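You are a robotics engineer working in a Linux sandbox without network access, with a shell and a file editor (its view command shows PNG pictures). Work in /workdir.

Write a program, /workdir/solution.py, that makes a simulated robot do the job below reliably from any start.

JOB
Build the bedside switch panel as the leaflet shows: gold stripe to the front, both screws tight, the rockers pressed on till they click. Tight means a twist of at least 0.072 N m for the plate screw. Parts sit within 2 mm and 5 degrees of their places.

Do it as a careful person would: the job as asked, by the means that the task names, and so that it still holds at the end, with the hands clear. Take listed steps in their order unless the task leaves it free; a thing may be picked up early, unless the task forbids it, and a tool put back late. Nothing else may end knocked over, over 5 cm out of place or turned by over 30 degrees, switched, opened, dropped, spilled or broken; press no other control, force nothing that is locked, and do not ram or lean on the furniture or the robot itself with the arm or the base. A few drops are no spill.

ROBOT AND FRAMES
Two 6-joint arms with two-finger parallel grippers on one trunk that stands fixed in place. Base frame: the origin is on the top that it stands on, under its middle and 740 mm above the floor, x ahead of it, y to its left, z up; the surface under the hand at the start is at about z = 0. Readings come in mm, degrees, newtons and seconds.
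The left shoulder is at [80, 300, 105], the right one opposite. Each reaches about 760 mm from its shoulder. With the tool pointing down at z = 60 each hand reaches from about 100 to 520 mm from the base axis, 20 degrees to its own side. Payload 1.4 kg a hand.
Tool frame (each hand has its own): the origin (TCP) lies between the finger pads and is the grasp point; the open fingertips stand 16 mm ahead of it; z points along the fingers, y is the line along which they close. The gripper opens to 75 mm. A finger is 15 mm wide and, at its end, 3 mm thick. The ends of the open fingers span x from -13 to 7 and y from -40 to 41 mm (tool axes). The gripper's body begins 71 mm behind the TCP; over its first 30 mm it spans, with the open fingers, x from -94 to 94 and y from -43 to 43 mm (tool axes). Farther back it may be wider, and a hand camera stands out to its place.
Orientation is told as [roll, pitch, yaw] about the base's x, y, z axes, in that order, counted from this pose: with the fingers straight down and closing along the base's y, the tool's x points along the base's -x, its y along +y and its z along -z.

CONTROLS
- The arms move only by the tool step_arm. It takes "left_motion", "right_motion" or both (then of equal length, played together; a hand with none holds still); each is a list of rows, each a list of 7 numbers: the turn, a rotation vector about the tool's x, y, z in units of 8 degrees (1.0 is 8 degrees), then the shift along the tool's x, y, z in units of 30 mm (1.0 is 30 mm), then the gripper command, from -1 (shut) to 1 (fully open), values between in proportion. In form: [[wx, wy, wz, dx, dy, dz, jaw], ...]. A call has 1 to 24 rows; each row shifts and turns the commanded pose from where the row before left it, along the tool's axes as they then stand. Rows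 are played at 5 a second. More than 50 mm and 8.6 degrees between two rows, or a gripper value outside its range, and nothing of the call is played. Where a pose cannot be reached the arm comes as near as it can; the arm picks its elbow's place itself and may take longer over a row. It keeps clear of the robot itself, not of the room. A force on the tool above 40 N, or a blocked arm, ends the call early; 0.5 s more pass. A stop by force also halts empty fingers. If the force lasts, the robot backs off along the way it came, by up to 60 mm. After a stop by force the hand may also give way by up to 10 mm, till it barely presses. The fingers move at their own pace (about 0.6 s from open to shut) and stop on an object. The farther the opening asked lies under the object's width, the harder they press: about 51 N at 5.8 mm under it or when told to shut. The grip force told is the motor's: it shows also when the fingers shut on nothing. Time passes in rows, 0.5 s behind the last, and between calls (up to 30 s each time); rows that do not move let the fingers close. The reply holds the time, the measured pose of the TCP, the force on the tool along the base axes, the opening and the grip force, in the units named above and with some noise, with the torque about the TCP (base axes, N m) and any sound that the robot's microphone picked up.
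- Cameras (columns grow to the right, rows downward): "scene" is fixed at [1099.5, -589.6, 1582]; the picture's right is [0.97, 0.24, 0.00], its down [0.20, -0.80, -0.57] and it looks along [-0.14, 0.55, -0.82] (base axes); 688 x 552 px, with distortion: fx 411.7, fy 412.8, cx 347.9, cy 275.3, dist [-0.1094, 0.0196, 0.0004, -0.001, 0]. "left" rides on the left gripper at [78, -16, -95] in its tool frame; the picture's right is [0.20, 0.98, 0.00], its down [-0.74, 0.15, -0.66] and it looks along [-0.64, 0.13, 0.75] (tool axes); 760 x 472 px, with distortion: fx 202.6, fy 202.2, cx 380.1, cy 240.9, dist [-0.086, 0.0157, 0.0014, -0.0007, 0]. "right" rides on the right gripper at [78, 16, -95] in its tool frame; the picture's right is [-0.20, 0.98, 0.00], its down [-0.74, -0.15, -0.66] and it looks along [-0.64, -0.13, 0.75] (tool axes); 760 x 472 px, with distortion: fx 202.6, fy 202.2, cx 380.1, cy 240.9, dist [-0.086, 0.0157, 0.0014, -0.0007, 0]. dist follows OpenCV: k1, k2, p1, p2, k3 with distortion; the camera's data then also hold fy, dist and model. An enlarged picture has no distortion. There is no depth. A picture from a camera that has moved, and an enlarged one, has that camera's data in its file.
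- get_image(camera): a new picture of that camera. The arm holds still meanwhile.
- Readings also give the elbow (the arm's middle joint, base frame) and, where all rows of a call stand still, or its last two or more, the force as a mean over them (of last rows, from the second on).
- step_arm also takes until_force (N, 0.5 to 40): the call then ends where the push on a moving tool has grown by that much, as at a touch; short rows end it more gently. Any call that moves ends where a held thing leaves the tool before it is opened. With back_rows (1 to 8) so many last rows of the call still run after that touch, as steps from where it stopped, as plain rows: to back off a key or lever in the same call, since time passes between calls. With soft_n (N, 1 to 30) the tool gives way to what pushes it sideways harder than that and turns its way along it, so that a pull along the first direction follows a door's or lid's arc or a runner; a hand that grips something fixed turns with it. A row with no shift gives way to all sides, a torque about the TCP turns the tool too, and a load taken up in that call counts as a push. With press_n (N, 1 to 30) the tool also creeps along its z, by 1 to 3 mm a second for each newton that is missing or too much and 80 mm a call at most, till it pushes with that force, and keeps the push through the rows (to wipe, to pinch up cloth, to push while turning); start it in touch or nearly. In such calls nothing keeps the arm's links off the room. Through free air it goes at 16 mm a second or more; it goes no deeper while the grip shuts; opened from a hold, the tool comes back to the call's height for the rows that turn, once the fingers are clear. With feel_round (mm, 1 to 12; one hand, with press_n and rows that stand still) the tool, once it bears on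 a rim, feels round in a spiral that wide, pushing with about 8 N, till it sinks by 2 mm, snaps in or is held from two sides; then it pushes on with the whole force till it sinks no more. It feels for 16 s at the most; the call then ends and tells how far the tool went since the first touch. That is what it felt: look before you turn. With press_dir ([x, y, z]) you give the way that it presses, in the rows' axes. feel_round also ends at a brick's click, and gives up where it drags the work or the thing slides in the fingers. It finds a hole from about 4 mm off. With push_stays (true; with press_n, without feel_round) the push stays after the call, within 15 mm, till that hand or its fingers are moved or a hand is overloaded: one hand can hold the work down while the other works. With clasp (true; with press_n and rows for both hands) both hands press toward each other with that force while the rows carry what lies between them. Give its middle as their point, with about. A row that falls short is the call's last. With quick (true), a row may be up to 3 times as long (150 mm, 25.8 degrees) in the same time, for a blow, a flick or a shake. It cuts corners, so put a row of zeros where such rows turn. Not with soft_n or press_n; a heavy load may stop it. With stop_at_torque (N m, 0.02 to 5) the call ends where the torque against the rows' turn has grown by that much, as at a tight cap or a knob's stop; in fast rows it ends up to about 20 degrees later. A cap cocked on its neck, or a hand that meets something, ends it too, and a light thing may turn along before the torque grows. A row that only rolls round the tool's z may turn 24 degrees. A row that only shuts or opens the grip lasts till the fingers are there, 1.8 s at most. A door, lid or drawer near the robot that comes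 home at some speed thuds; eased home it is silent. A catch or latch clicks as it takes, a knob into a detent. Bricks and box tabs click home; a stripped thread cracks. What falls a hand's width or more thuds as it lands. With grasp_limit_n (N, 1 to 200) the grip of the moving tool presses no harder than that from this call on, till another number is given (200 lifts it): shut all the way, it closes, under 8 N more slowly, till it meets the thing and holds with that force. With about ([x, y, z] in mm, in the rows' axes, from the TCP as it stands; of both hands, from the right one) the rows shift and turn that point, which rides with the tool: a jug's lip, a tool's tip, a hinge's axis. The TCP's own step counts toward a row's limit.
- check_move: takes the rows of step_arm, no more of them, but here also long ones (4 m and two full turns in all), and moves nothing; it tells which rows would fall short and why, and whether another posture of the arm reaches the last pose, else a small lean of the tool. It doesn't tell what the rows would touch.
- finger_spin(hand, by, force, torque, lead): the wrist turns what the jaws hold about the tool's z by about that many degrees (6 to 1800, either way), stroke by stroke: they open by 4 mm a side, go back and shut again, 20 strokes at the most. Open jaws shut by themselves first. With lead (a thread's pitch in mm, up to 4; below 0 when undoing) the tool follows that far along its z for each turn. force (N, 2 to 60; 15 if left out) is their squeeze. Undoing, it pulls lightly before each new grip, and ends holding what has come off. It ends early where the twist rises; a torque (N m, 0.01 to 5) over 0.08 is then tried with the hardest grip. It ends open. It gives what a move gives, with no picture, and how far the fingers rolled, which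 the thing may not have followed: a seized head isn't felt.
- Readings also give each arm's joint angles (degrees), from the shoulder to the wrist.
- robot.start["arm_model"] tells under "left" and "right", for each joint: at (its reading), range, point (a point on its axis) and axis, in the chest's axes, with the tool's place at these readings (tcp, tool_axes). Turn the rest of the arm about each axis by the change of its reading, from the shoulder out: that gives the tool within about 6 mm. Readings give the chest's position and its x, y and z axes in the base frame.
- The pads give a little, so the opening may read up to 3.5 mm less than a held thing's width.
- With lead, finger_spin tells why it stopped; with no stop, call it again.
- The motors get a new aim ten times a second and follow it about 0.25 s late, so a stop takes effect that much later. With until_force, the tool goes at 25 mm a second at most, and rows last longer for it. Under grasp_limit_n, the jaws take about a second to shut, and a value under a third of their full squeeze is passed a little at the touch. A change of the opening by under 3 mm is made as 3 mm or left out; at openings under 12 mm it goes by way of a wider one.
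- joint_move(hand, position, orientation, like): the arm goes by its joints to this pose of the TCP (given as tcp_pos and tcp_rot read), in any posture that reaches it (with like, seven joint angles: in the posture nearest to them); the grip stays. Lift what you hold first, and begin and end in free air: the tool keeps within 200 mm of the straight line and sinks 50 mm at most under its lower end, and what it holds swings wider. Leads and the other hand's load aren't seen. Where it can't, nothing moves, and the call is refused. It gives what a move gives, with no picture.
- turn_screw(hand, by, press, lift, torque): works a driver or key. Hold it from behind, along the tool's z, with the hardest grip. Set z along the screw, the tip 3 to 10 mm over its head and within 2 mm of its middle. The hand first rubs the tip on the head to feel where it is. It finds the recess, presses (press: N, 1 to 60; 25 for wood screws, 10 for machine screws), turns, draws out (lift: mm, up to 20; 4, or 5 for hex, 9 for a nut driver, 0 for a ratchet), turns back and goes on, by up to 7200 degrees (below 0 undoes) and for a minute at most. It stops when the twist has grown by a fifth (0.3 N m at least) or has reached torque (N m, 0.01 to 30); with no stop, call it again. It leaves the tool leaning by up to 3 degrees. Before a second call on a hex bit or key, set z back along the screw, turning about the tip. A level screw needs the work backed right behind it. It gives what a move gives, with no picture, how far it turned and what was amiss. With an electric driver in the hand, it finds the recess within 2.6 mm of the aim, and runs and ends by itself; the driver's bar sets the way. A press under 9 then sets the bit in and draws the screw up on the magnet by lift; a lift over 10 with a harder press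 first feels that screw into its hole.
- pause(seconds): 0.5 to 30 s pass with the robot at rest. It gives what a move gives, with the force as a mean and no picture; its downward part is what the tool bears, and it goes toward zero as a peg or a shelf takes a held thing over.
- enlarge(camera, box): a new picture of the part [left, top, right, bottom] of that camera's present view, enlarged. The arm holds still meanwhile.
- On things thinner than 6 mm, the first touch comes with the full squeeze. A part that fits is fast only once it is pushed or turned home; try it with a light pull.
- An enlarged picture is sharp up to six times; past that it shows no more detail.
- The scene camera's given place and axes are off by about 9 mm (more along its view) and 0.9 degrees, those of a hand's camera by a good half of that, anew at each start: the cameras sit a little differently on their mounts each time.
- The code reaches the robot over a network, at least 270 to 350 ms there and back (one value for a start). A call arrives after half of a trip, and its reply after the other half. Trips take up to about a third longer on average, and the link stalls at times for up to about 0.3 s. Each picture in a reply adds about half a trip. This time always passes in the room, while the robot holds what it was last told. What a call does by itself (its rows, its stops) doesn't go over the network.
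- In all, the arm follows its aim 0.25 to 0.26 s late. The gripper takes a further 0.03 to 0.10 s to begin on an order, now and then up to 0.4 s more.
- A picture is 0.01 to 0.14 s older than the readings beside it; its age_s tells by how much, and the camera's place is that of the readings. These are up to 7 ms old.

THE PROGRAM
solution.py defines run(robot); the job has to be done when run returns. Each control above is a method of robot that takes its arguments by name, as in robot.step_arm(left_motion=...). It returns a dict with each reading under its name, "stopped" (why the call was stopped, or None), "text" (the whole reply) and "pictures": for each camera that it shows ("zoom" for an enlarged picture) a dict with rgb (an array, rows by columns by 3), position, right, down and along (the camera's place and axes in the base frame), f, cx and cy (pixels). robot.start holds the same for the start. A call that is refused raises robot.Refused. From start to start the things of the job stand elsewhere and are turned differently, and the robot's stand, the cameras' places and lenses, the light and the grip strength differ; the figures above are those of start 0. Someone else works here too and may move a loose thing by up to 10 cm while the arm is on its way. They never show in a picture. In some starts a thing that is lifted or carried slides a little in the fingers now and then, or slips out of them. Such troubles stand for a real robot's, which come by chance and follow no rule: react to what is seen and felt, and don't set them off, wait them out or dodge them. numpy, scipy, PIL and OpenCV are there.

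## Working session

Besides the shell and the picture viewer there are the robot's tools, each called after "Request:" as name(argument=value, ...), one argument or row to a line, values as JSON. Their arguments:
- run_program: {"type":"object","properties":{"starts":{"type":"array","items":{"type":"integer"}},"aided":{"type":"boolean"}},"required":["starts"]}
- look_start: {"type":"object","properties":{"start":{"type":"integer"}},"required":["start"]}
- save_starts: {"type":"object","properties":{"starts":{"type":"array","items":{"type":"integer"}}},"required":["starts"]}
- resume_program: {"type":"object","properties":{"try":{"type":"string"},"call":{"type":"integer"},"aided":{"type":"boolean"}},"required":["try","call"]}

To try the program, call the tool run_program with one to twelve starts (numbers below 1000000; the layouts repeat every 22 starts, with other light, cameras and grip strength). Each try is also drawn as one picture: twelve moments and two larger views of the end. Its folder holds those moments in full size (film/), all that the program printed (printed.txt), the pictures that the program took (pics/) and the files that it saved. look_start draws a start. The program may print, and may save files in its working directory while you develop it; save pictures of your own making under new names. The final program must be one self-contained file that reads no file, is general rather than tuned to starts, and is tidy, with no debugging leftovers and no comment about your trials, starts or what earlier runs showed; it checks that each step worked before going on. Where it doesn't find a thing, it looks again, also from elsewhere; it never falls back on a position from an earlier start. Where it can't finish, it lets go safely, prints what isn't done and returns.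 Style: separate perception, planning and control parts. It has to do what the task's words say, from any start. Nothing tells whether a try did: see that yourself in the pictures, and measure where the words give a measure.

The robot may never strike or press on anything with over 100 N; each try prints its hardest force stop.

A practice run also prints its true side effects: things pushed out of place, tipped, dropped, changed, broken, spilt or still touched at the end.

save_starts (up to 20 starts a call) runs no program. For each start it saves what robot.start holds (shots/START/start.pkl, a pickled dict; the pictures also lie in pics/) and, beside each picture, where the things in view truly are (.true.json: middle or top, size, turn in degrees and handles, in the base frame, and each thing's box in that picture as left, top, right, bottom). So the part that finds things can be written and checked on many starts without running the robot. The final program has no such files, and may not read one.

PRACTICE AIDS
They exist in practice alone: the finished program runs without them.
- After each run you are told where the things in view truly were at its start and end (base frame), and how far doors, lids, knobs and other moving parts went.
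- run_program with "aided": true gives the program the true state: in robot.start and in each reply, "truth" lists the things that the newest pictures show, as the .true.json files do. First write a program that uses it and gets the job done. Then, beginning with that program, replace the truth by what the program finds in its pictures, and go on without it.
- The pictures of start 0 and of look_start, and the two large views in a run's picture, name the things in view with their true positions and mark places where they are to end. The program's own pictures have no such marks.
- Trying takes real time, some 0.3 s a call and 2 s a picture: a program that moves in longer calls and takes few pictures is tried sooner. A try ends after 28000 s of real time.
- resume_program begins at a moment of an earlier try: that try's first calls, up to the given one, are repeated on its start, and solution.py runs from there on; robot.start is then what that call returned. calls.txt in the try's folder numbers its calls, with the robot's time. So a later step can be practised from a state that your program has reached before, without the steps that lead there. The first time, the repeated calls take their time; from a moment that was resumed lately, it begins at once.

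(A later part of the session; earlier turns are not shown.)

```bash
cd /workdir; cat mk.sh; cat src/geom.py src/arm.py src/bench.py
```

```text
#!/bin/bash
cat "$@" > solution.py
import heapq
import itertools
import time

import cv2
import numpy as np
from scipy import ndimage
from scipy.optimize import least_squares
from scipy.spatial import ConvexHull
from scipy.spatial.transform import Rotation

# ======================================================================================
# Geometry and kinematics (mm and degrees; poses are 4 x 4 matrices)
# ======================================================================================

DOWN = np.diag([-1.0, 1.0, -1.0])
X, Y, Z = np.eye(3)


def unit(v):
    return v / (np.linalg.norm(v, axis=-1, keepdims=True) + 1e-12)


def dot(a, b):
    return np.einsum("...i,...i->...", a, b)


def rot(axis, degrees):
    """Rotation matrix about a coordinate axis ('x', 'y' or 'z')."""
    c, s = np.cos(np.radians(degrees)), np.sin(np.radians(degrees))
    i, j = {"x": (1, 2), "y": (2, 0), "z": (0, 1)}[axis]
    R = np.eye(3)
    R[i, i], R[i, j], R[j, i], R[j, j] = c, -s, s, c
    return R


def from_rotvec(degrees):
    return cv2.Rodrigues(np.radians(np.asarray(degrees, float)))[0]


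def rotvec(R):
    return np.degrees(Rotation.from_matrix(R[:3, :3]).as_rotvec())


def pose(p=(0, 0, 0), R=None):
    T = np.eye(4)
    T[:3, 3] = p
    if R is not None:
        T[:3, :3] = R
    return T


def flat_pose(x, y, z, yaw):
    return pose((x, y, z), rot("z", yaw))


def level_pose(T, z):
    """T laid flat at this height."""
    return flat_pose(*T[:2, 3], z, yaw_of(T))


def inv(T):
    return pose(-T[:3, :3].T @ T[:3, 3], T[:3, :3].T)


def apply(T, points):
    return np.asarray(points, float) @ T[:3, :3].T + T[:3, 3]


def shifted(T, d):
    return pose(T[:3, 3] + d, T[:3, :3])


def yaw_of(T):
    return np.degrees(np.arctan2(T[1, 0] - T[0, 1], T[0, 0] + T[1, 1]))


def tilt_of(T):
    return np.degrees(np.arccos(np.clip(abs(T[2, 2]), 0, 1)))


def wrap(degrees, period=360.0):
    return (degrees + period / 2) % period - period / 2


def twist(T):
    """Shift and rotation vector of a pose, as six numbers."""
    return np.r_[T[:3, 3], rotvec(T)]


def from_twist(v):
    return pose(v[:3], from_rotvec(v[3:]))


def blend(A, B, t):
    """The pose at fraction t of the straight way from A to B."""
    turn = rotvec(A[:3, :3].T @ B[:3, :3])
    return pose(A[:3, 3] + t * (B[:3, 3] - A[:3, 3]), A[:3, :3] @ from_rotvec(t * turn))


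def spread(a, b, step):
    count = int(np.ceil(np.linalg.norm(np.subtract(b, a)) / step)) + 1
    return np.linspace(a, b, max(count, 2))


def reading_pose(position, angles):
    return pose(position, rot("z", angles[2]) @ rot("y", angles[1]) @ rot("x", angles[0]) @ DOWN)


def reading_angles(T):
    return Rotation.from_matrix(T[:3, :3] @ DOWN).as_euler("xyz", degrees=True)


class Kinematics:
    """One arm: base turn, shoulder, elbow, wrist pitch, wrist swing and tool roll."""

    LOW = np.array([-148.0, -88.0, 2.0, -88.0, 2.0, -118.0])
    HIGH = np.array([173.0, 118.0, 175.0, 88.0, 178.0, 118.0])
    MASSES = np.array([0.0, 1.5, 1.0, 0.35, 0.0, 0.7])
    SHOULDER = (20.0, 105.0)
    UPPER, FORE, WRIST, HAND, OFFSET = 264.0, (245.0, 60.0), 74.0, 166.3, 44.0

    def __init__(self, side):
        self.sign = 1.0 if side == "left" else -1.0
        self.base = np.array([60.0, 300.0 * self.sign, 0.0])

    def frames(self, q):
        """Point and axis of each joint, and the tool's pose."""
        s = self.sign
        R1 = rot("z", -s * q[0])
        R2 = R1 @ rot("y", q[1])
        R3 = R2 @ rot("y", q[2] - 90)
        R4 = R3 @ rot("y", q[3] - 90)
        R5 = R4 @ rot("x", s * (q[4] - 90))
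        R6 = R5 @ rot("z", s * q[5])
        p2 = self.base + R1 @ [self.SHOULDER[0], 0, self.SHOULDER[1]]
        p3 = p2 + R2[:, 2] * self.UPPER
        p4 = p3 + R3 @ [self.FORE[0], 0, self.FORE[1]]
        p5 = p4 - R4[:, 2] * self.WRIST
        tcp = p5 + R6 @ [-self.OFFSET, 0, -self.HAND]
        points = np.array([self.base, p2, p3, p4, p5, p5])
        axes = np.array([-s * R1[:, 2], R1[:, 1], R1[:, 1], R1[:, 1], s * R4[:, 0], s * R5[:, 2]])
        return points, axes, pose(tcp, R6 @ DOWN)

    def forward(self, q):
        return self.frames(q)[2]

    def gravity(self, q):
        """Rough torque of the links' weight on each joint, in N m."""
        points, axes, tool = self.frames(q)
        centres = np.array([points[1], (points[1] + 2 * points[2]) / 3, (points[2] + 2 * points[3]) / 3,
                            points[4], points[4], apply(tool, (-38, 0, -100))])
        pulls = np.cumsum((self.MASSES[:, None] * centres)[::-1], 0)[::-1] - np.cumsum(self.MASSES[::-1])[::-1, None] * points
        return dot(np.cross(pulls, (0, 0, -0.00981)), axes)

    def inverse(self, T):
        """Joint angles (elbow up) and the reach left over in mm, negative when out of reach."""
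        s = self.sign
        x, z = T[:3, 0], T[:3, 2]
        p5 = T[:3, 3] - self.OFFSET * x - self.HAND * z - self.base
        heading = np.arctan2(p5[1], p5[0])
        out = np.array([np.cos(heading), np.sin(heading), 0.0])
        side = np.array([-out[1], out[0], 0.0])
        lean = np.arctan2(z @ out, -z[2])
        swing = np.arcsin(np.clip(z @ side, -1, 1))
        axis5 = np.cos(lean) * out + [0, 0, np.sin(lean)]
        roll = np.arctan2(np.cross(axis5, -x) @ -z, axis5 @ -x)
        r = p5 @ out - self.WRIST * np.sin(lean) - self.SHOULDER[0]
        h = p5[2] + self.WRIST * np.cos(lean) - self.SHOULDER[1]
        fore, span = np.hypot(*self.FORE), np.hypot(r, h)
        bend = np.arccos(np.clip((span ** 2 - self.UPPER ** 2 - fore ** 2) / (2 * self.UPPER * fore), -1, 1))
        q2 = np.arctan2(r, h) - np.arctan2(fore * np.sin(bend), self.UPPER + fore * np.cos(bend))
        q3 = bend + np.arctan2(self.FORE[1], self.FORE[0])
        q = np.degrees([-s * heading, q2, q3, np.pi - lean - q2 - q3, np.pi / 2 + s * swing, s * roll])
        return q, self.UPPER + fore - span

    def margin(self, T):
        """Room left at this pose, in degrees, to the nearest joint limit or the stretched elbow."""
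        q, spare = self.inverse(T)
        return min((q - self.LOW).min(), (self.HIGH - q).min(), (spare - 8.0) * 0.7)


# ======================================================================================
# Control: one arm with its camera
# ======================================================================================


class Trouble(Exception):
    """A step did not go as it should."""


class Shot:
    """Pictures taken from one posture of an arm."""

    def __init__(self, q, lag, pictures):
        self.q, self.lag, self.pictures, self.camera = q, lag, pictures, None


class Arm:
    """Moves in true poses: it allows for the calibration and leads each joint through its friction."""

    FRICTION = np.array([[0.4, 0.42, 0.45, 0.85, 0.8, 0.85], [0, 0.115, 0.11, 0, 0, 0]])  # degrees, and more for each N m
    STIFFNESS = np.radians([80.0, 80.0, 80.0, 10.0, 10.0, 10.0])
    LEAST_STEP = np.array([0.08, 0.08, 0.15, 0.05, 0.07, 0.12])

    def __init__(self, robot, side):
        self.robot, self.side = robot, side
        self.kinematics = Kinematics(side)
        self.body, self.snaps, self.leant = Body(self.kinematics), 0, False
        self.note(robot.start)
        self.frame = Picture(robot.start["pictures"][side])
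        self.calibration = Calibration(self.kinematics, inv(self.kinematics.forward(self.q)) @ self.frame.told)
        self.survey = Survey(self.calibration)
        self.command, self.in_step, self.opening = self.q, False, self.width
        self.trim = np.zeros((2, 6))
        self.taken, self.load, self.strain = None, NO_LOAD, np.zeros(6)

    def note(self, reply):
        def reading(name):
            return reply[f"{self.side}_{name}"]
        self.q = self.kinematics.inverse(reading_pose(reading("tcp_pos"), reading("tcp_rot")))[0]
        self.width, self.posture = reading("width"), list(reading("joint angles"))
        self.force = np.array(reading("wrist_force")) #dev
        self.stopped, text = reply.get("stopped"), reply.get("text", "")
        self.fell_short = "out of reach" in text
        self.snaps += any("snap" in line or "click" in line for line in text.splitlines() if line.startswith("heard"))
        self.leant |= "leant on" in text

    @property
    def lag(self):
        return self.command - self.q

    @property
    def tool(self):
        return self.calibration.tool(self.q, self.lag)

    def leads(self, q):
        """How far the command must lead each joint to move it backward, and forward."""
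        return self.trim + np.outer((-1, 1), self.FRICTION[0] + self.FRICTION[1] * np.abs(self.kinematics.gravity(q)))

    def room(self, q, obstacles, width, load=None):
        """The arm's clearance at these joint readings."""
        true = q + self.calibration.error(q, np.zeros(6))
        return self.body.clearance(true, width, obstacles, self.load if load is None else load, self.calibration.seat)

    def reaches(self, T, obstacles, width, rise=0.0, spare=0.0, load=None):
        """Whether the tool can stand at T, and `rise` above it, with some room to spare."""
        back, offsets = inv(self.calibration.seat), self.calibration.values[0]
        postures = []
        for dz in {0.0, rise}:
            q, left = self.kinematics.inverse(back @ shifted(T, (0, 0, dz)))
            low, high = Kinematics.LOW + np.maximum(offsets, 0), Kinematics.HIGH + np.minimum(offsets, 0)
            if min((q - low).min(), (high - q).min(), (left - 8.0) * 0.7) < 2.0 + spare:
                return False
            postures.append(q)
        load = self.load if load is None else load
        return all(self.body.clearance(q, width, obstacles, load, self.calibration.seat) > spare for q in postures)

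    # ---- pictures

    def aim(self, shot):
        """Place a shot's pictures by the present calibration."""
        tool = self.calibration.tool(shot.q, shot.lag)
        shot.camera = tool @ self.calibration.lens
        for picture in shot.pictures:
            picture.pose, picture.hidden_by = shot.camera, [(hand_shape(max(self.width, 0)), tool)]
        return shot

    def look(self, *regions):
        """One picture for each region: an enlargement round its points, or the whole view for None."""
        pictures = []
        self.frame.pose = self.tool @ self.calibration.lens
        for points in regions:
            if points is None:
                data = self.robot.get_image(camera=self.side)["pictures"][self.side]
            else:
                uv = self.frame.project(points)
                low = np.clip(uv.min(0) - 3, 0, self.frame.size - 40)
                high = np.clip(uv.max(0) + 3, low + 40, self.frame.size)
                data = self.robot.enlarge(camera=self.side, box=[int(v) for v in (*low, *high)])["pictures"]["zoom"]
            pictures.append(Picture(data))
        self.q = self.kinematics.inverse(pictures[-1].told @ inv(self.calibration.mount))[0]
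        return self.aim(Shot(self.q, self.lag, pictures))

    # ---- commands

    def resume(self):
        """Make the commanded pose known again; the hand must be in free air."""
        if not self.in_step:
            self.command, self.in_step = np.clip(self.q, Kinematics.LOW + 2, Kinematics.HIGH - 2), True
            T = self.kinematics.forward(self.command)
            try:
                self.note(self.robot.joint_move(hand=self.side, position=T[:3, 3].tolist(),
                                                orientation=reading_angles(T).tolist(), like=self.posture))
            except self.robot.Refused:
                self.command, self.in_step = self.q, False

    def send(self, commands, **options):
        """Play commanded joint angles, one row each or as many as their step needs. False if it was stopped."""
        rows, last = [], self.command
        for q in np.clip(commands, Kinematics.LOW + 1, Kinematics.HIGH - 1):
            a, b = self.kinematics.forward(last), self.kinematics.forward(q)
            v = twist(inv(a) @ b)
            count = int(max(np.linalg.norm(v[:3]) / 46, np.linalg.norm(v[3:]) / 8.2)) + 1
            for i in range(count):
                v = twist(inv(blend(a, b, i / count)) @ blend(a, b, (i + 1) / count))
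                rows.append([*(v[3:] / 8).tolist(), *(v[:3] / 30).tolist(), float(np.clip(self.opening / 37.5 - 1, -1, 1))])
            last = q
        for part in np.array_split(np.array(rows), -(-len(rows) // 24)):
            self.note(self.robot.step_arm(**{f"{self.side}_motion": part.tolist()}, **options))
            if self.stopped or self.fell_short:
                self.command, self.strain, self.in_step = self.q, np.zeros(6), False
                return False
        self.command = last
        return True

    def drive(self, path, speed, strains=None, **options):
        """Follow joint angles at about `speed` mm a row, slowing toward the end; `strains` lead them against a load."""
        loaded = strains is not None
        strains = np.broadcast_to(strains if loaded else 0.0, np.shape(path))
        path, strains = np.vstack([self.q, path]), np.vstack([strains[:1], strains])
        length = row_cost(self.kinematics, path)
        marks, step = [length[-1]], min(speed, 2.0)
        while marks[-1] > step:
            marks.append(marks[-1] - step)
            step = min(speed, 2.2 * step, max(marks[-1] / 1.6, 6.0))
        leads = self.leads(path[-1])
        lead = np.clip(self.lag - self.strain, *leads)
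        at, commands, run, before = self.q.copy(), [], np.zeros(6), self.strain
        for i, mark in enumerate(marks[::-1]):
            q = np.array([np.interp(mark, length, column) for column in path.T])
            step = (q - at) * (np.abs(q - at) > self.LEAST_STEP)
            lead = np.where(step == 0, lead, leads[(step > 0) * 1, range(6)])
            run = np.where(step * run < 0, step, run + step)
            at = np.where(np.abs(run) > self.LEAST_STEP, q, at)
            self.strain = np.array([np.interp(mark, length, column) for column in strains.T])
            fading = max(0.0, 1 - (i + 1) / min(3, len(marks)))
            commands.append(at + lead + self.strain + fading * (before - self.strain))
        done = self.send(commands + commands[-1:], **options)
        for j in np.flatnonzero((done and not loaded) & (np.abs(run) > 1.5) & (np.abs(self.lag - lead) < 0.6)):
            self.trim[int(run[j] > 0), j] += 0.25 * (self.lag[j] - lead[j])
        return done

    def travel(self, T, obstacles, speed=36.0):
        """Go to a pose through free air."""
        for attempt in range(3):
            self.resume()
            way = find_way(self.q, self.calibration.joints(T), lambda q: self.room(q, obstacles, max(self.width, self.opening)))
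            if way is None:
                raise Trouble(f"the {self.side} arm has no free way")
            if self.drive(way, speed):
                return
            if self.stopped:
                break
        raise Trouble(f"the {self.side} arm {self.stopped or 'falls short'}")

    def over(self, T, height):
        """The pose over T, by this height or as near to it as the arm reaches."""
        kinematics = self.kinematics
        while height > 10 and kinematics.margin(kinematics.forward(self.calibration.joints(shifted(T, height * Z)))) < 2.2:
            height -= 2
        return shifted(T, height * Z)

    def glide(self, T, speed=8.0, push=None, **options):
        """Go straight to a pose; `push` is a force to give on the way and the point of the tool that gives it."""
        here = self.calibration.tool(self.q)
        count = int(np.linalg.norm(T[:3, 3] - here[:3, 3]) / 8) + 2
        way = np.array([self.calibration.joints(blend(here, T, t)) for t in np.linspace(0, 1, count)])
        return self.drive(way[1:], speed, push and [self.bias(*push, q) for q in way[1:]], **options)

    def land(self, T, start, point, within):
        """Go from `start` to a pose in free air, and over again till a point of the tool is this close (sideways, in height)."""
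        aim = T
        for attempt in range(4):
            self.glide(start, 12)
            self.resume()
            self.glide(aim, 6)
            miss = self.miss(T, point)[:3]
            self.robot.note('land', miss=miss) #dev
            if np.hypot(*miss[:2]) < within[0] + 0.3 * attempt and abs(miss[2]) < within[1] + 0.3 * attempt:
                break
            aim = shifted(aim, 0.7 * miss)

    def miss(self, T, point):
        """Shift of a point of the tool, and turn, that are still to go."""
        here = self.tool
        return np.r_[apply(T, point) - apply(here, point), rotvec(T[:3, :3] @ here[:3, :3].T)]

    def jacobian(self, point, q=None):
        q = self.q if q is None else q
        pivots, axes, tool = self.kinematics.frames(q + self.calibration.error(q, self.lag))
        return turning(pivots, axes, apply(tool, point))

    def bias(self, load, point, q=None):
        """How far the command must lead the joints for a point of the tool to give this force (and moment, N mm)."""
        J = self.jacobian(point, q)
        return (J[:3] * 180 / np.pi).T @ load[:3] / 1000 / self.STIFFNESS + J[3:len(load)].T @ load[3:] / 1000 / self.STIFFNESS

    def give(self, direction):
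        """Millimetres that the fingertips give way along a direction for each newton."""
        return direction @ self.jacobian(TIP)[:3] @ self.bias(direction, TIP)

    def bear(self, forces, point):
        """Give these forces, one a row, with a point of the tool that is in touch or nearly."""
        strains, (back, forth) = [self.bias(np.array(force, float), point) for force in forces], self.leads(self.q)
        leads = [np.where(s > 0, forth, -back) * np.tanh(s / 0.7) for s in strains]
        self.strain = strains[-1]
        return self.send([self.q + s + lead for s, lead in zip(strains, leads)])

    def shove(self, way, directions, force, halt):
        """Take the fingertips through seven poses against a drag of about this force, halting halfway if asked.
        Returns the drag as felt, or None if they did not get there."""
        done = 0
        for stop in (3,) * halt + (6, 6, 6):
            path = [self.calibration.joints(T) for T in way[min(done, stop):stop + 1]]
            if not self.drive(path, 10, [self.bias(force * directions[stop], TIP, q) for q in path]):
                break
            short, done = self.miss(way[stop], TIP)[:3] @ directions[stop], stop + 1
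            force = np.clip(force + 0.9 * short / self.give(directions[stop]), 0, 20)
            if stop == 6 and short < 2.5:
                return force
        return None

    def fingers(self, opening):
        self.opening = opening
        self.send([self.command] * 2)

    def take(self, thing):
        """Note that the fingers have just shut on a thing, and where."""
        self.taken = thing, self.tool, self.width

    @property
    def holding(self):
        return self.taken is not None and self.width > min(self.taken[2] - 1.5, 3)

    def carry(self, kind, held):
        self.load = np.c_[apply(held, kind.skin), np.full(len(kind.skin), 2.0)]

    def release(self, opening, rise=30):
        """Open the fingers and lift them clear."""
        self.fingers(min(opening, 75))
        self.taken, self.load = None, NO_LOAD
        self.glide(self.over(self.tool, rise), 12)


# ======================================================================================
# Control: looking at the box and moving it
# ======================================================================================


class Bench:
    """Both arms and the table."""

    REST = np.array([-4.0, 8.0, 78.0, 72.0, 90.0, 0.0])
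    YARD = ((340, 640), (-200, 200))

    def __init__(self, robot):
        self.robot, self.scene, self.yard = robot, Scene(), None
        self.arms = self.left, self.right = Arm(robot, "left"), Arm(robot, "right")
        self.active, self.friction, self.leaflets = None, Pushes.DRAG, {}

    def use(self, arm):
        """Clear the table for this arm, whose commanded pose may have changed while the other one worked."""
        if self.active not in (None, arm):
            self.park(self.active)
        arm.in_step &= self.active is arm
        self.active, self.scene.leaflet = arm, self.leaflets[arm.side]
        return arm

    def park(self, arm):
        arm.travel(arm.calibration.tool(self.REST), self.scene.obstacles())

    def warily(self, plan, gives=Scene.GIVES):
        """What `plan` finds with the most room kept to the leaflet, or None."""
        for self.scene.give in gives:
            found = plan()
            if found:
                return found
        return None

    def face(self, arm, points, distances, skip=0):
        """Take the hand to where its camera sees these points well."""
        obstacles = self.scene.obstacles()
        for T in viewpoints(arm.calibration, arm.frame, arm.q, points, distances):
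            if arm.reaches(T, obstacles, max(arm.width, arm.opening), spare=6):
                skip -= 1
                if skip < 0:
                    return arm.travel(T, obstacles)
        raise Trouble("there is no place to look from")

    def see_box(self, arm, shift, turn, guesses=()):
        """Find the box again: within `shift` mm and `turn` degrees of where it should be or of other guesses, else anywhere."""
        scene, shape = self.scene, self.scene.assembly_shape()
        offsets = lattice(x=(shift, 3), y=(shift, 3), z=(3, 3), yaw=(turn, 1.5))

        def candidates(pictures):
            yield from (scene.box, *guesses)
            for T in scan(shape, pictures, self.YARD, 0, 5, 4):
                yield flat_pose(*T[:3, 3], yaw_of(scene.box) + wrap(yaw_of(T) - yaw_of(scene.box), 180))

        for attempt in range(4):
            rim = apply(scene.box, [(x, y * (1 + attempt), 40) for x in np.linspace(-140, 140, 7) for y in both(56)])
            self.face(self.use(arm), rim, (190, 240, 300), skip=8 * attempt)
            shot = arm.look(None)
            for guess in candidates(shot.pictures):
                fit = locate(shape, guess, shot.pictures, offsets, 2.5, [shift, shift, 3, 0.7, 0.7, turn])
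                self.robot.note('box', guess=scene.box, fit=fit.pose, support=fit.support, amount=fit.amount) #dev
                if fit.support > 0.6 - 0.02 * attempt and fit.amount > 40:
                    key = object()
                    arm.survey.add(key, 0.0, shot, fit)
                    arm.survey.adjust()
                    scene.box = level_pose(arm.survey.places[key], 0)
                    return
        raise Trouble("the box is not to be seen")

    def push(self, push):
        """Make one push with shut fingers and see what came of it; False if no arm can make it."""
        scene, pushes = self.scene, self.yard.pushes
        length, first = pushes.length[push], scene.box
        last = placed(carried(state_of(first), pushes.result[push]))
        stroke = self.warily(lambda: self.yard.stroke_for(push, last), Scene.GIVES[:3])
        if not stroke:
            return False
        arm, way, normals = stroke
        start = shifted(way[0], -8 * normals[0])
        self.use(arm).opening = 0
        arm.travel(shifted(start, 30 * Z), scene.obstacles())
        arm.glide(start, 14)
        share = 1 / np.hypot(1, pushes.lever[push] / pushes.SPIN)
        felt = arm.shove(way, normals, 0.8 * self.friction * share, length > 50)
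        if felt is not None:
            self.friction += 0.4 * (felt / share - self.friction)
        away = shifted(pose(arm.tool[:3, 3], way[-1][:3, :3]), -8 * normals[-1])
        arm.glide(away, 12)
        arm.glide(shifted(away, 30 * Z), 20)
        self.robot.note('push', before=first, after=last, side=arm.side, length=length, give=scene.give) #dev
        scene.box = last
        self.see_box(arm, 10 + 0.12 * length, 4 + 0.05 * length, [blend(first, last, t) for t in (0.66, 0.33, 0)])
        return True

    def drag(self, station):
        """Pinch a wall of the open box and draw it toward a station, as far as one grip allows; False if no arm can."""
        scene, opening = self.scene, WALL + 12
        route = self.yard.route(state_of(scene.box), station.state)
        hold = self.warily(lambda: self.yard.hold_for(route, opening), Scene.GIVES[1:4])
        if not hold:
            return False
        arm, grip, count = hold
        self.use(arm).opening = opening
        arm.travel(arm.over(scene.box @ grip.pose, 35), scene.obstacles())
        arm.glide(scene.box @ grip.pose, 12)
        arm.fingers(0)
        held = inv(arm.tool) @ scene.box
        first = scene.box #dev
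        stops = [*range(5, count - 3, 8), count - 1] if abs(arm.width - WALL) < 2.5 else []
        for begin, end in zip([0] + stops + stops[-1:] * 2, stops + stops[-1:] * 2):
            state = state_of(arm.tool @ held)
            if begin == end and np.linalg.norm(wrap(route[end] - state) * (1, 1, 2)) < 5:
                break
            states = np.vstack([state, route[min(begin + 1, end):end + 1]])
            path = [arm.calibration.joints(placed(s) @ inv(held)) for s in states[1:]]
            loads = [friction(a, b) for a, b in zip(states, states[1:])]
            if not arm.drive(path, 10, [arm.bias(self.friction * load, held[:3, 3], q) for load, q in zip(loads, path)]):
                break
            short = wrap(route[end] - state_of(arm.tool @ held))
            gives = arm.jacobian(held[:3, 3]) @ arm.bias(loads[-1], held[:3, 3])
            work = loads[-1][[0, 1, 5]] * (1, 1, np.pi / 180)
            self.friction = np.clip(self.friction + 0.6 * (work @ short) / (work @ gives[[0, 1, 5]]), 3, 20)
        scene.box = placed(state_of(arm.tool @ held))
        self.robot.note('drag', before=first, after=scene.box, goal=route[count - 1], side=arm.side, width=arm.width, count=(count, len(route)), give=scene.give) #dev
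        arm.glide(arm.tool)
        arm.release(opening, 35)
        self.see_box(arm, 18, 9)
        return True

    def move_box(self, place, slack):
        """Bring the box to a station, unless it lies within `slack` times that station's play."""
        barred, pushes = [], self.yard.pushes
        for moves in range(40):
            state, station = state_of(self.scene.box), Station(self.yard, *place)
            if station.miss(state) < (min(slack, 1) + moves / 50 if moves else slack):
                return
            if self.scene.holds(COVER) or not self.drag(station):
                push = self.yard.plan(state, station.miss, barred)
                if push is None:
                    break
                alike = (pushes.point == pushes.point[push]).all(1) & (pushes.length >= pushes.length[push])
                barred = [] if self.push(push) else barred + list(np.flatnonzero(alike))
        if station.miss(state) > 2:
            raise Trouble("the box can't be brought to where it is needed")
```

```bash
cd /workdir; cat src/survey.py src/job.py src/devlog.py
```

```text
# ======================================================================================
# Control: getting to know the arms and the table
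# ======================================================================================


class Surveyor(Bench):
    """Calibrates each arm on what it sees, and keeps the list of the things that lie about."""

    POSTURES = np.array([(40, 13, 91, 66, 120, -108), (-5, 18, 70, 78, 79, -14), (-4, 26, 68, 58, 60, 106), (-30, 17, 81, 76, 71, 97)], float)
    STOCK = {"left": {SWITCH: 5, JACK: 1, SOCKET: 1, DRIVER: 1, BLOCK: 1, ROCKER: 5}, "right": {GRID: 1, COVER: 1, TERMINAL: 1}}
    TELLS = {BOX: ((100, 134), both(30), (40, 47)), GRID: ((60, 128), both(30), (5,)),
             COVER: (both(30), both(52), (8,)), JACK: (both(14), both(20), (MODULE_TOP,))}

    def __init__(self, robot):
        super().__init__(robot)
        self.dice, self.homes = np.random.default_rng(0), {}
        self.unknown = Obstacles().add(np.eye(4), (330, 700), both(600), (0, 140))
        self.unknown.add(flat_pose(318, 0, 0, 90) @ LEANING, both(245), (0, 305), (-25, 0))

    def tour(self, arm, obstacles, elsewhere):
        """Wide pictures of the arm's half of the table, from the usual postures or from others near them."""
        shots = []
        for q in self.POSTURES:
            others = (q + self.dice.uniform(-1, 1, 6) * (6, 4, 4, 4, 9, 6) for _ in range(50 * elsewhere))
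            arm.travel(arm.calibration.tool(next((u for u in others if arm.room(u, obstacles, 75) > 8), q)), obstacles)
            shots.append(arm.look(None))
        return shots

    def get_bearings(self):
        """Calibrate both arms and find everything."""
        for arm in self.arms:
            arm.resume()
            arm.glide(pose(np.r_[arm.tool[:2, 3] + (20, 0), 190], rot("y", -15) @ DOWN), 30)
            for attempt in range(4):
                shots = self.tour(arm, self.unknown, attempt > 0)
                if self.calibrate(arm, shots):
                    break
            else:
                raise Trouble(f"the {arm.side} camera does not show the box, its tray and the leaflet")
            arm.travel(arm.calibration.tool(self.REST - (0, 5, 0, 0, 0, 0)), self.unknown)
        self.yard, self.homes = Yard(self.scene, self.arms), dict(self.leaflets)
        self.see_box(self.right, 10, 4)
        self.scene.box = self.turned_right(self.right, BOX, self.scene.box)

    def calibrate(self, arm, shots):
        """Start an arm's calibration afresh from its fingers, the box and the things on its tray; False if one is not seen."""
        arm.calibration = calibration = Calibration(arm.kinematics, arm.calibration.mount)
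        arm.survey = survey = Survey(calibration)
        pics = [shot.pictures[0] for shot in shots]
        for pic in pics:
            pic.pose, pic.hidden_by = calibration.lens, []
        fit = locate(hand_shape(arm.width), np.eye(4), pics, lattice(x=(9, 3), y=(9, 1.5), z=(9, 3)), 1.5, [5, 5, 5, 0.7, 0.7, 0.7])
        survey.add_fingers(calibration.lens, fit)
        survey.adjust()
        over_yard = arm.aim(shots[2])
        offsets = lattice(x=(9, 3), y=(9, 3), z=(16, 4), roll=(3, 3), pitch=(3, 3), yaw=(3, 1.5))
        fit = max((locate(BOX.shape, T, over_yard.pictures, offsets, 2.5, [20] * 3 + [5] * 3)
                   for T in scan(BOX.shape, over_yard.pictures, self.YARD, 0, 5, 3)), key=lambda fit: fit.support)
        self.robot.note('find', what='box', fit=fit.pose, support=fit.support) #dev
        if fit.support < 0.5:
            return False
        survey.add("box", 0.0, over_yard, fit)
        survey.adjust()
        tray = scan(TRAY, self.aimed(arm, shots), ((400, 560), arm.kinematics.sign * np.array([200, 440])), 0, 5, 1)[0]
        tray = flat_pose(*tray[:3, 3], 90 + wrap(yaw_of(tray), 90))
        if self.learn(arm, shots[::-1], "tray", TRAY, tray, 6) < 2:
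            return False
        self.scene.trays[arm.side] = survey.places["tray"]
        if not self.find_leaflet(arm, shots, flat_pose(305, 0, 0, 90)):
            return False
        for thing in self.stock(arm, shots):
            if thing.kind is not DRIVER:
                self.learn(arm, shots, object(), thing.kind.shape, thing.pose, 3)
        survey.forget("tray")
        survey.adjust()
        self.scene.box = level_pose(survey.places["box"], 0)
        self.take_in(arm, shots)
        return self.find_leaflet(arm, shots, self.scene.leaflet)

    @staticmethod
    def aimed(arm, shots):
        return [arm.aim(shot).pictures[0] for shot in shots]

    def learn(self, arm, shots, key, shape, T, shift):
        """Adjust the calibration to a thing near T in each shot that shows it well; returns how many did."""
        count = 0
        for shot in shots:
            if arm.aim(shot).pictures[0].open_view(apply(T, shape.corners)).mean() > 0.45:
                fit = spot(arm.calibration, shot, shape, arm.survey.places.get(key, T), shift, 2)
                if fit.support > 0.5:
                    arm.survey.add(key, T[2, 3], shot, fit)
                    arm.survey.adjust(1)
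                    count += 1
        return count

    def find_leaflet(self, arm, shots, guess):
        offsets = lattice(x=(24, 4), y=(60, 4), yaw=(6, 1.5))
        fit = locate(LEAFLET, guess, self.aimed(arm, shots), offsets, 3, [50, 50, 0.3, 0.1, 0.1, 5])
        self.robot.note('find', what='leaflet', fit=fit.pose, support=fit.support) #dev
        if fit.support > 0.45:
            self.scene.leaflet = self.leaflets[arm.side] = level_pose(fit.pose, 0)
        return fit.support > 0.45

    def wanted(self, arm):
        """How many things of each kind should lie loose on the arm's side."""
        return {kind: count - len(self.scene.holds(kind)) for kind, count in self.STOCK[arm.side].items()}

    def stock(self, arm, shots):
        """The loose things on the arm's side that these shots show."""
        pics, found = self.aimed(arm, shots), []
        known = [] if self.scene.box is None else [Thing(BOX, self.scene.box)]
        for kind, count in self.wanted(arm).items():
            if count:
                found += search(kind, count, pics, ((210, 665), arm.kinematics.sign * np.array([40, 570])), self.scene, known + found)
        return found

    def take_in(self, arm, shots):
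        """Note where the arm's tray and the loose things on its side now are."""
        scene, found = self.scene, self.stock(arm, shots)
        fit = locate(TRAY, scene.trays[arm.side], self.aimed(arm, shots), lattice(x=(16, 2), y=(16, 2), yaw=(6, 1)), 2,
                     [15, 15, 0.3, 0.1, 0.1, 5], [(thing.kind.shape, thing.pose) for thing in found])
        self.robot.note('find', what='tray', fit=fit.pose, support=fit.support) #dev
        if fit.support > 0.4:
            scene.trays[arm.side] = level_pose(fit.pose, 0)
        scene.renew(self.STOCK[arm.side], found)
        self.robot.note('stock', side=arm.side, things=[(t.kind.name, t.pose) for t in found]) #dev

    def complete(self, arm, kinds):
        """Whether all the loose things of these kinds have been found."""
        wanted = self.wanted(arm)
        return all(len(self.scene.loose(kind)) >= wanted[kind] for kind in kinds if kind in wanted)

    def look_round(self, arm):
        """Find the things on the arm's side anew, from more places while one is missing."""
        shots = []
        for attempt in range(3):
            shots += self.tour(self.use(arm), self.scene.obstacles(), attempt > 0)
            self.take_in(arm, shots)
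            if self.complete(arm, self.STOCK[arm.side]):
                break
        self.find_leaflet(arm, shots, self.leaflets[arm.side])
        arm.leant = False

    def slide_leaflet(self, arm, y):
        """Pinch the leaflet's side edge and slide it along its foot till its middle is at about this y."""
        scene, opening = self.scene, 40
        self.use(arm).opening, scene.give = opening, Scene.GIVES[0]
        home, edge = self.homes[arm.side], edge_grip(arm.kinematics.sign)
        grip = scene.leaflet @ edge
        shift = (home @ pose((y - home[1, 3]) * X) @ edge - grip)[:3, 3]
        arm.travel(grip @ pose(-30 * Z), scene.obstacles())
        arm.glide(grip, 12)
        arm.fingers(0)
        start = arm.tool
        if 1.5 < arm.width < 9:
            arm.shove([shifted(start, t * shift) for t in np.linspace(0, 1, 7)], [unit(shift)] * 7, 4.0, True)
            felt = np.linalg.norm(arm.strain) / np.linalg.norm(arm.bias(unit(shift), TIP)) #dev
            arm.glide(arm.tool)
            self.robot.note('slide', width=arm.width, felt=felt, shift=shift, made=twist(inv(start) @ arm.tool), before=scene.leaflet) #dev
        made = (arm.tool - start)[:3, 3] * (1, 1, 0)
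        self.leaflets = {side: shifted(T, made) for side, T in self.leaflets.items()}
        arm.fingers(opening)
        arm.glide(shifted(grip, made) @ pose(-30 * Z), 12)
        self.look_round(arm)
        self.yard = Yard(scene, self.arms)

    def turned_right(self, arm, kind, T):
        """T, or T turned half round, as close pictures of the telling end of a thing show it to be."""
        region, lead = np.array(list(itertools.product(*self.TELLS[kind])), float), 0.0
        region = min((region, region * (-1, 1, 1)), key=lambda end: np.linalg.norm(apply(T, end).mean(0) - arm.kinematics.base))
        for attempt in range(4):
            self.face(self.use(arm), apply(T, region), (170, 220, 280), skip=10 * attempt)
            shot = arm.look(apply(T, region + np.sign(region - region.mean(0)) * (8, 8, 0)))
            fit = spot(arm.calibration, shot, kind.shape, T, 5, 3)
            if fit.support > 0.4:
                lead += facing(kind.shape, fit.pose, shot.pictures)
            self.robot.note('facing', kind=kind.name, lead=lead, support=fit.support) #dev
            if abs(lead) > 0.2:
                return T @ pose(R=rot("z", 0 if lead > 0 else 180))
        raise Trouble(f"the front of the {kind.name} can't be told from its back")


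# ======================================================================================
# The job
# ======================================================================================

# Stations for the box: its yaw, and its gap (with the play allowed) to two of the yard's fences.
BESIDE_RIGHT = 0, {1: (7, 6), 2: (14, 10)}
BESIDE_LEFT = 0, {0: (12, 9), 2: (20, 14)}
CROSSWISE = 90, {2: (26, 12), 1: (30, 15)}

# The leaflet's steps: the kind of part, which of its seats, the arm and the station.
STEPS = [(TERMINAL, 0, "right", BESIDE_RIGHT), (GRID, 0, "right", BESIDE_RIGHT),
         *((SWITCH, slot, "left", BESIDE_LEFT) for slot in range(5)),
         (JACK, 0, "left", BESIDE_LEFT), (SOCKET, 0, "left", BESIDE_LEFT), (COVER, 0, "right", CROSSWISE),
         (SCREW, 1, "left", CROSSWISE), (SCREW, 0, "left", BESIDE_LEFT),
         *((ROCKER, slot, "left", BESIDE_LEFT) for slot in range(4, -1, -1))]


class Job(Finisher):
    """Takes the steps in their order, and looks at the table afresh where one fails."""

    ATTEMPTS = 6
    ELBOW_ROOM = {"right": 24, "left": -18}  # the y at which the leaflet is out of that arm's way

    def __init__(self, robot):
        super().__init__(robot)
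        self.todo, self.station = list(STEPS), None

    def attempt(self, kind, seat, arm, station, again):
        for side in self.arms:
            if side.leant or side is arm and (again or not self.complete(arm, [kind])):
                self.look_round(side)
        if again or station is not self.station:
            self.see_box(arm if again else self.active, 10, 4)
        if again < 3 and (self.leaflets[arm.side][1, 3] - self.ELBOW_ROOM[arm.side]) * arm.kinematics.sign > 11:
            if self.station not in (None, station) and not self.scene.holds(COVER):
                self.drag(Station(self.yard, *station))
            self.slide_leaflet(arm, self.ELBOW_ROOM[arm.side])
        self.move_box(station, 2.2 if station is self.station and not again else max(1 - 0.15 * again, 0.6))
        self.station = station
        if self.active is not arm:
            self.see_box(self.use(arm), 10, 4)
        if kind is SCREW:
            self.fit_screw(arm, seat)
        else:
            self.fit_part(arm, kind, seat)

    def take_step(self, kind, index, side, station):
        for again in range(self.ATTEMPTS):
            try:
                self.attempt(kind, kind.seats[index], getattr(self, side), station, again)
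                print(f"{kind.name[:2]}{self.robot.n}", end=" ") #dev
                return
            except (Trouble, self.robot.Refused) as trouble:
                print(self.robot.n, end=" ") #dev
                print(f"{kind.name}: {trouble}")
                self.empty_hand(self.active)
        raise Trouble(f"the {kind.name} could not be fitted")

    def work(self):
        self.get_bearings()
        while self.todo:
            self.take_step(*self.todo[0])
            self.todo.pop(0)

    def put_leaflet_back(self):
        for attempt in range(3):
            if self.homes and np.linalg.norm((self.leaflets["left"] - self.homes["left"])[:2, 3]) > 24:
                self.slide_leaflet(self.left, self.homes["left"][1, 3])

    def stand_back(self):
        if self.active is not None:
            self.empty_hand(self.active)
            self.park(self.active)


def run(robot):
    robot = Rec(robot) #dev
    job = Job(robot)
    for part in (job.work, job.put_leaflet_back, job.stand_back):
        try:
            part()
        except (Trouble, robot.Refused) as trouble:
            print(f"Stopped: {trouble}.")
    left = [f"{kind.name} {index + 1}" if len(kind.seats) > 1 else kind.name for kind, index, _, _ in job.todo]
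    print(f"Not done: {', '.join(left)}." if left else "The panel is built.")

import pickle as _pickle, os as _os
class Rec:
    """dev: wraps the robot and records all replies"""
    def __init__(self, robot):
        self._r = robot; self.start = robot.start; self.Refused = robot.Refused; self.n = 0
        self._f = open('rec.pkl', 'wb'); self._save('start', {}, robot.start)
    def _save(self, name, kw, r):
        d = dict(r)
        if d.get('pictures'):
            d['pictures'] = {c: {k: (cv2.imencode('.png', v, [cv2.IMWRITE_PNG_COMPRESSION, 1])[1] if k == 'rgb' else v) for k, v in p.items()} for c, p in d['pictures'].items()}
        _pickle.dump((self.n, name, kw, d, time.time()), self._f); self._f.flush()
    def note(self, what, /, **kw):
        _pickle.dump((self.n, 'note:' + what, kw, {}, time.time()), self._f); self._f.flush()
    def __getattr__(self, name):
        def call(**kw):
            self.n += 1
            r = self._last = getattr(self._r, name)(**kw)
            self._save(name, kw, r)
            return r
        return call
class _P(_pickle.Pickler):
    def persistent_id(self,o):
        if isinstance(o,Rec): return ('robot',)
        if isinstance(o,Kind): return ('kind',[k for k,v in globals().items() if v is o and k.isupper()][0])
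        if isinstance(o,Grip):
            for k,v in globals().items():
                if isinstance(v,Kind) and k.isupper() and o in v.grips: return ('grip',k,v.grips.index(o))
        if isinstance(o,type) and globals().get(o.__name__) is o: return ('class',o.__name__)
def checkpoint(robot,*state):
    with open(f'ck_{robot.n}.pkl','wb') as f: _P(f).dump(state)
def restore(robot,data):
    import io
    class U(_pickle.Unpickler):
        def persistent_load(self,p):
            return robot if p[0]=='robot' else globals()[p[1]].grips[p[2]] if p[0]=='grip' else globals()[p[1]]
    return U(io.BytesIO(data)).load()
```

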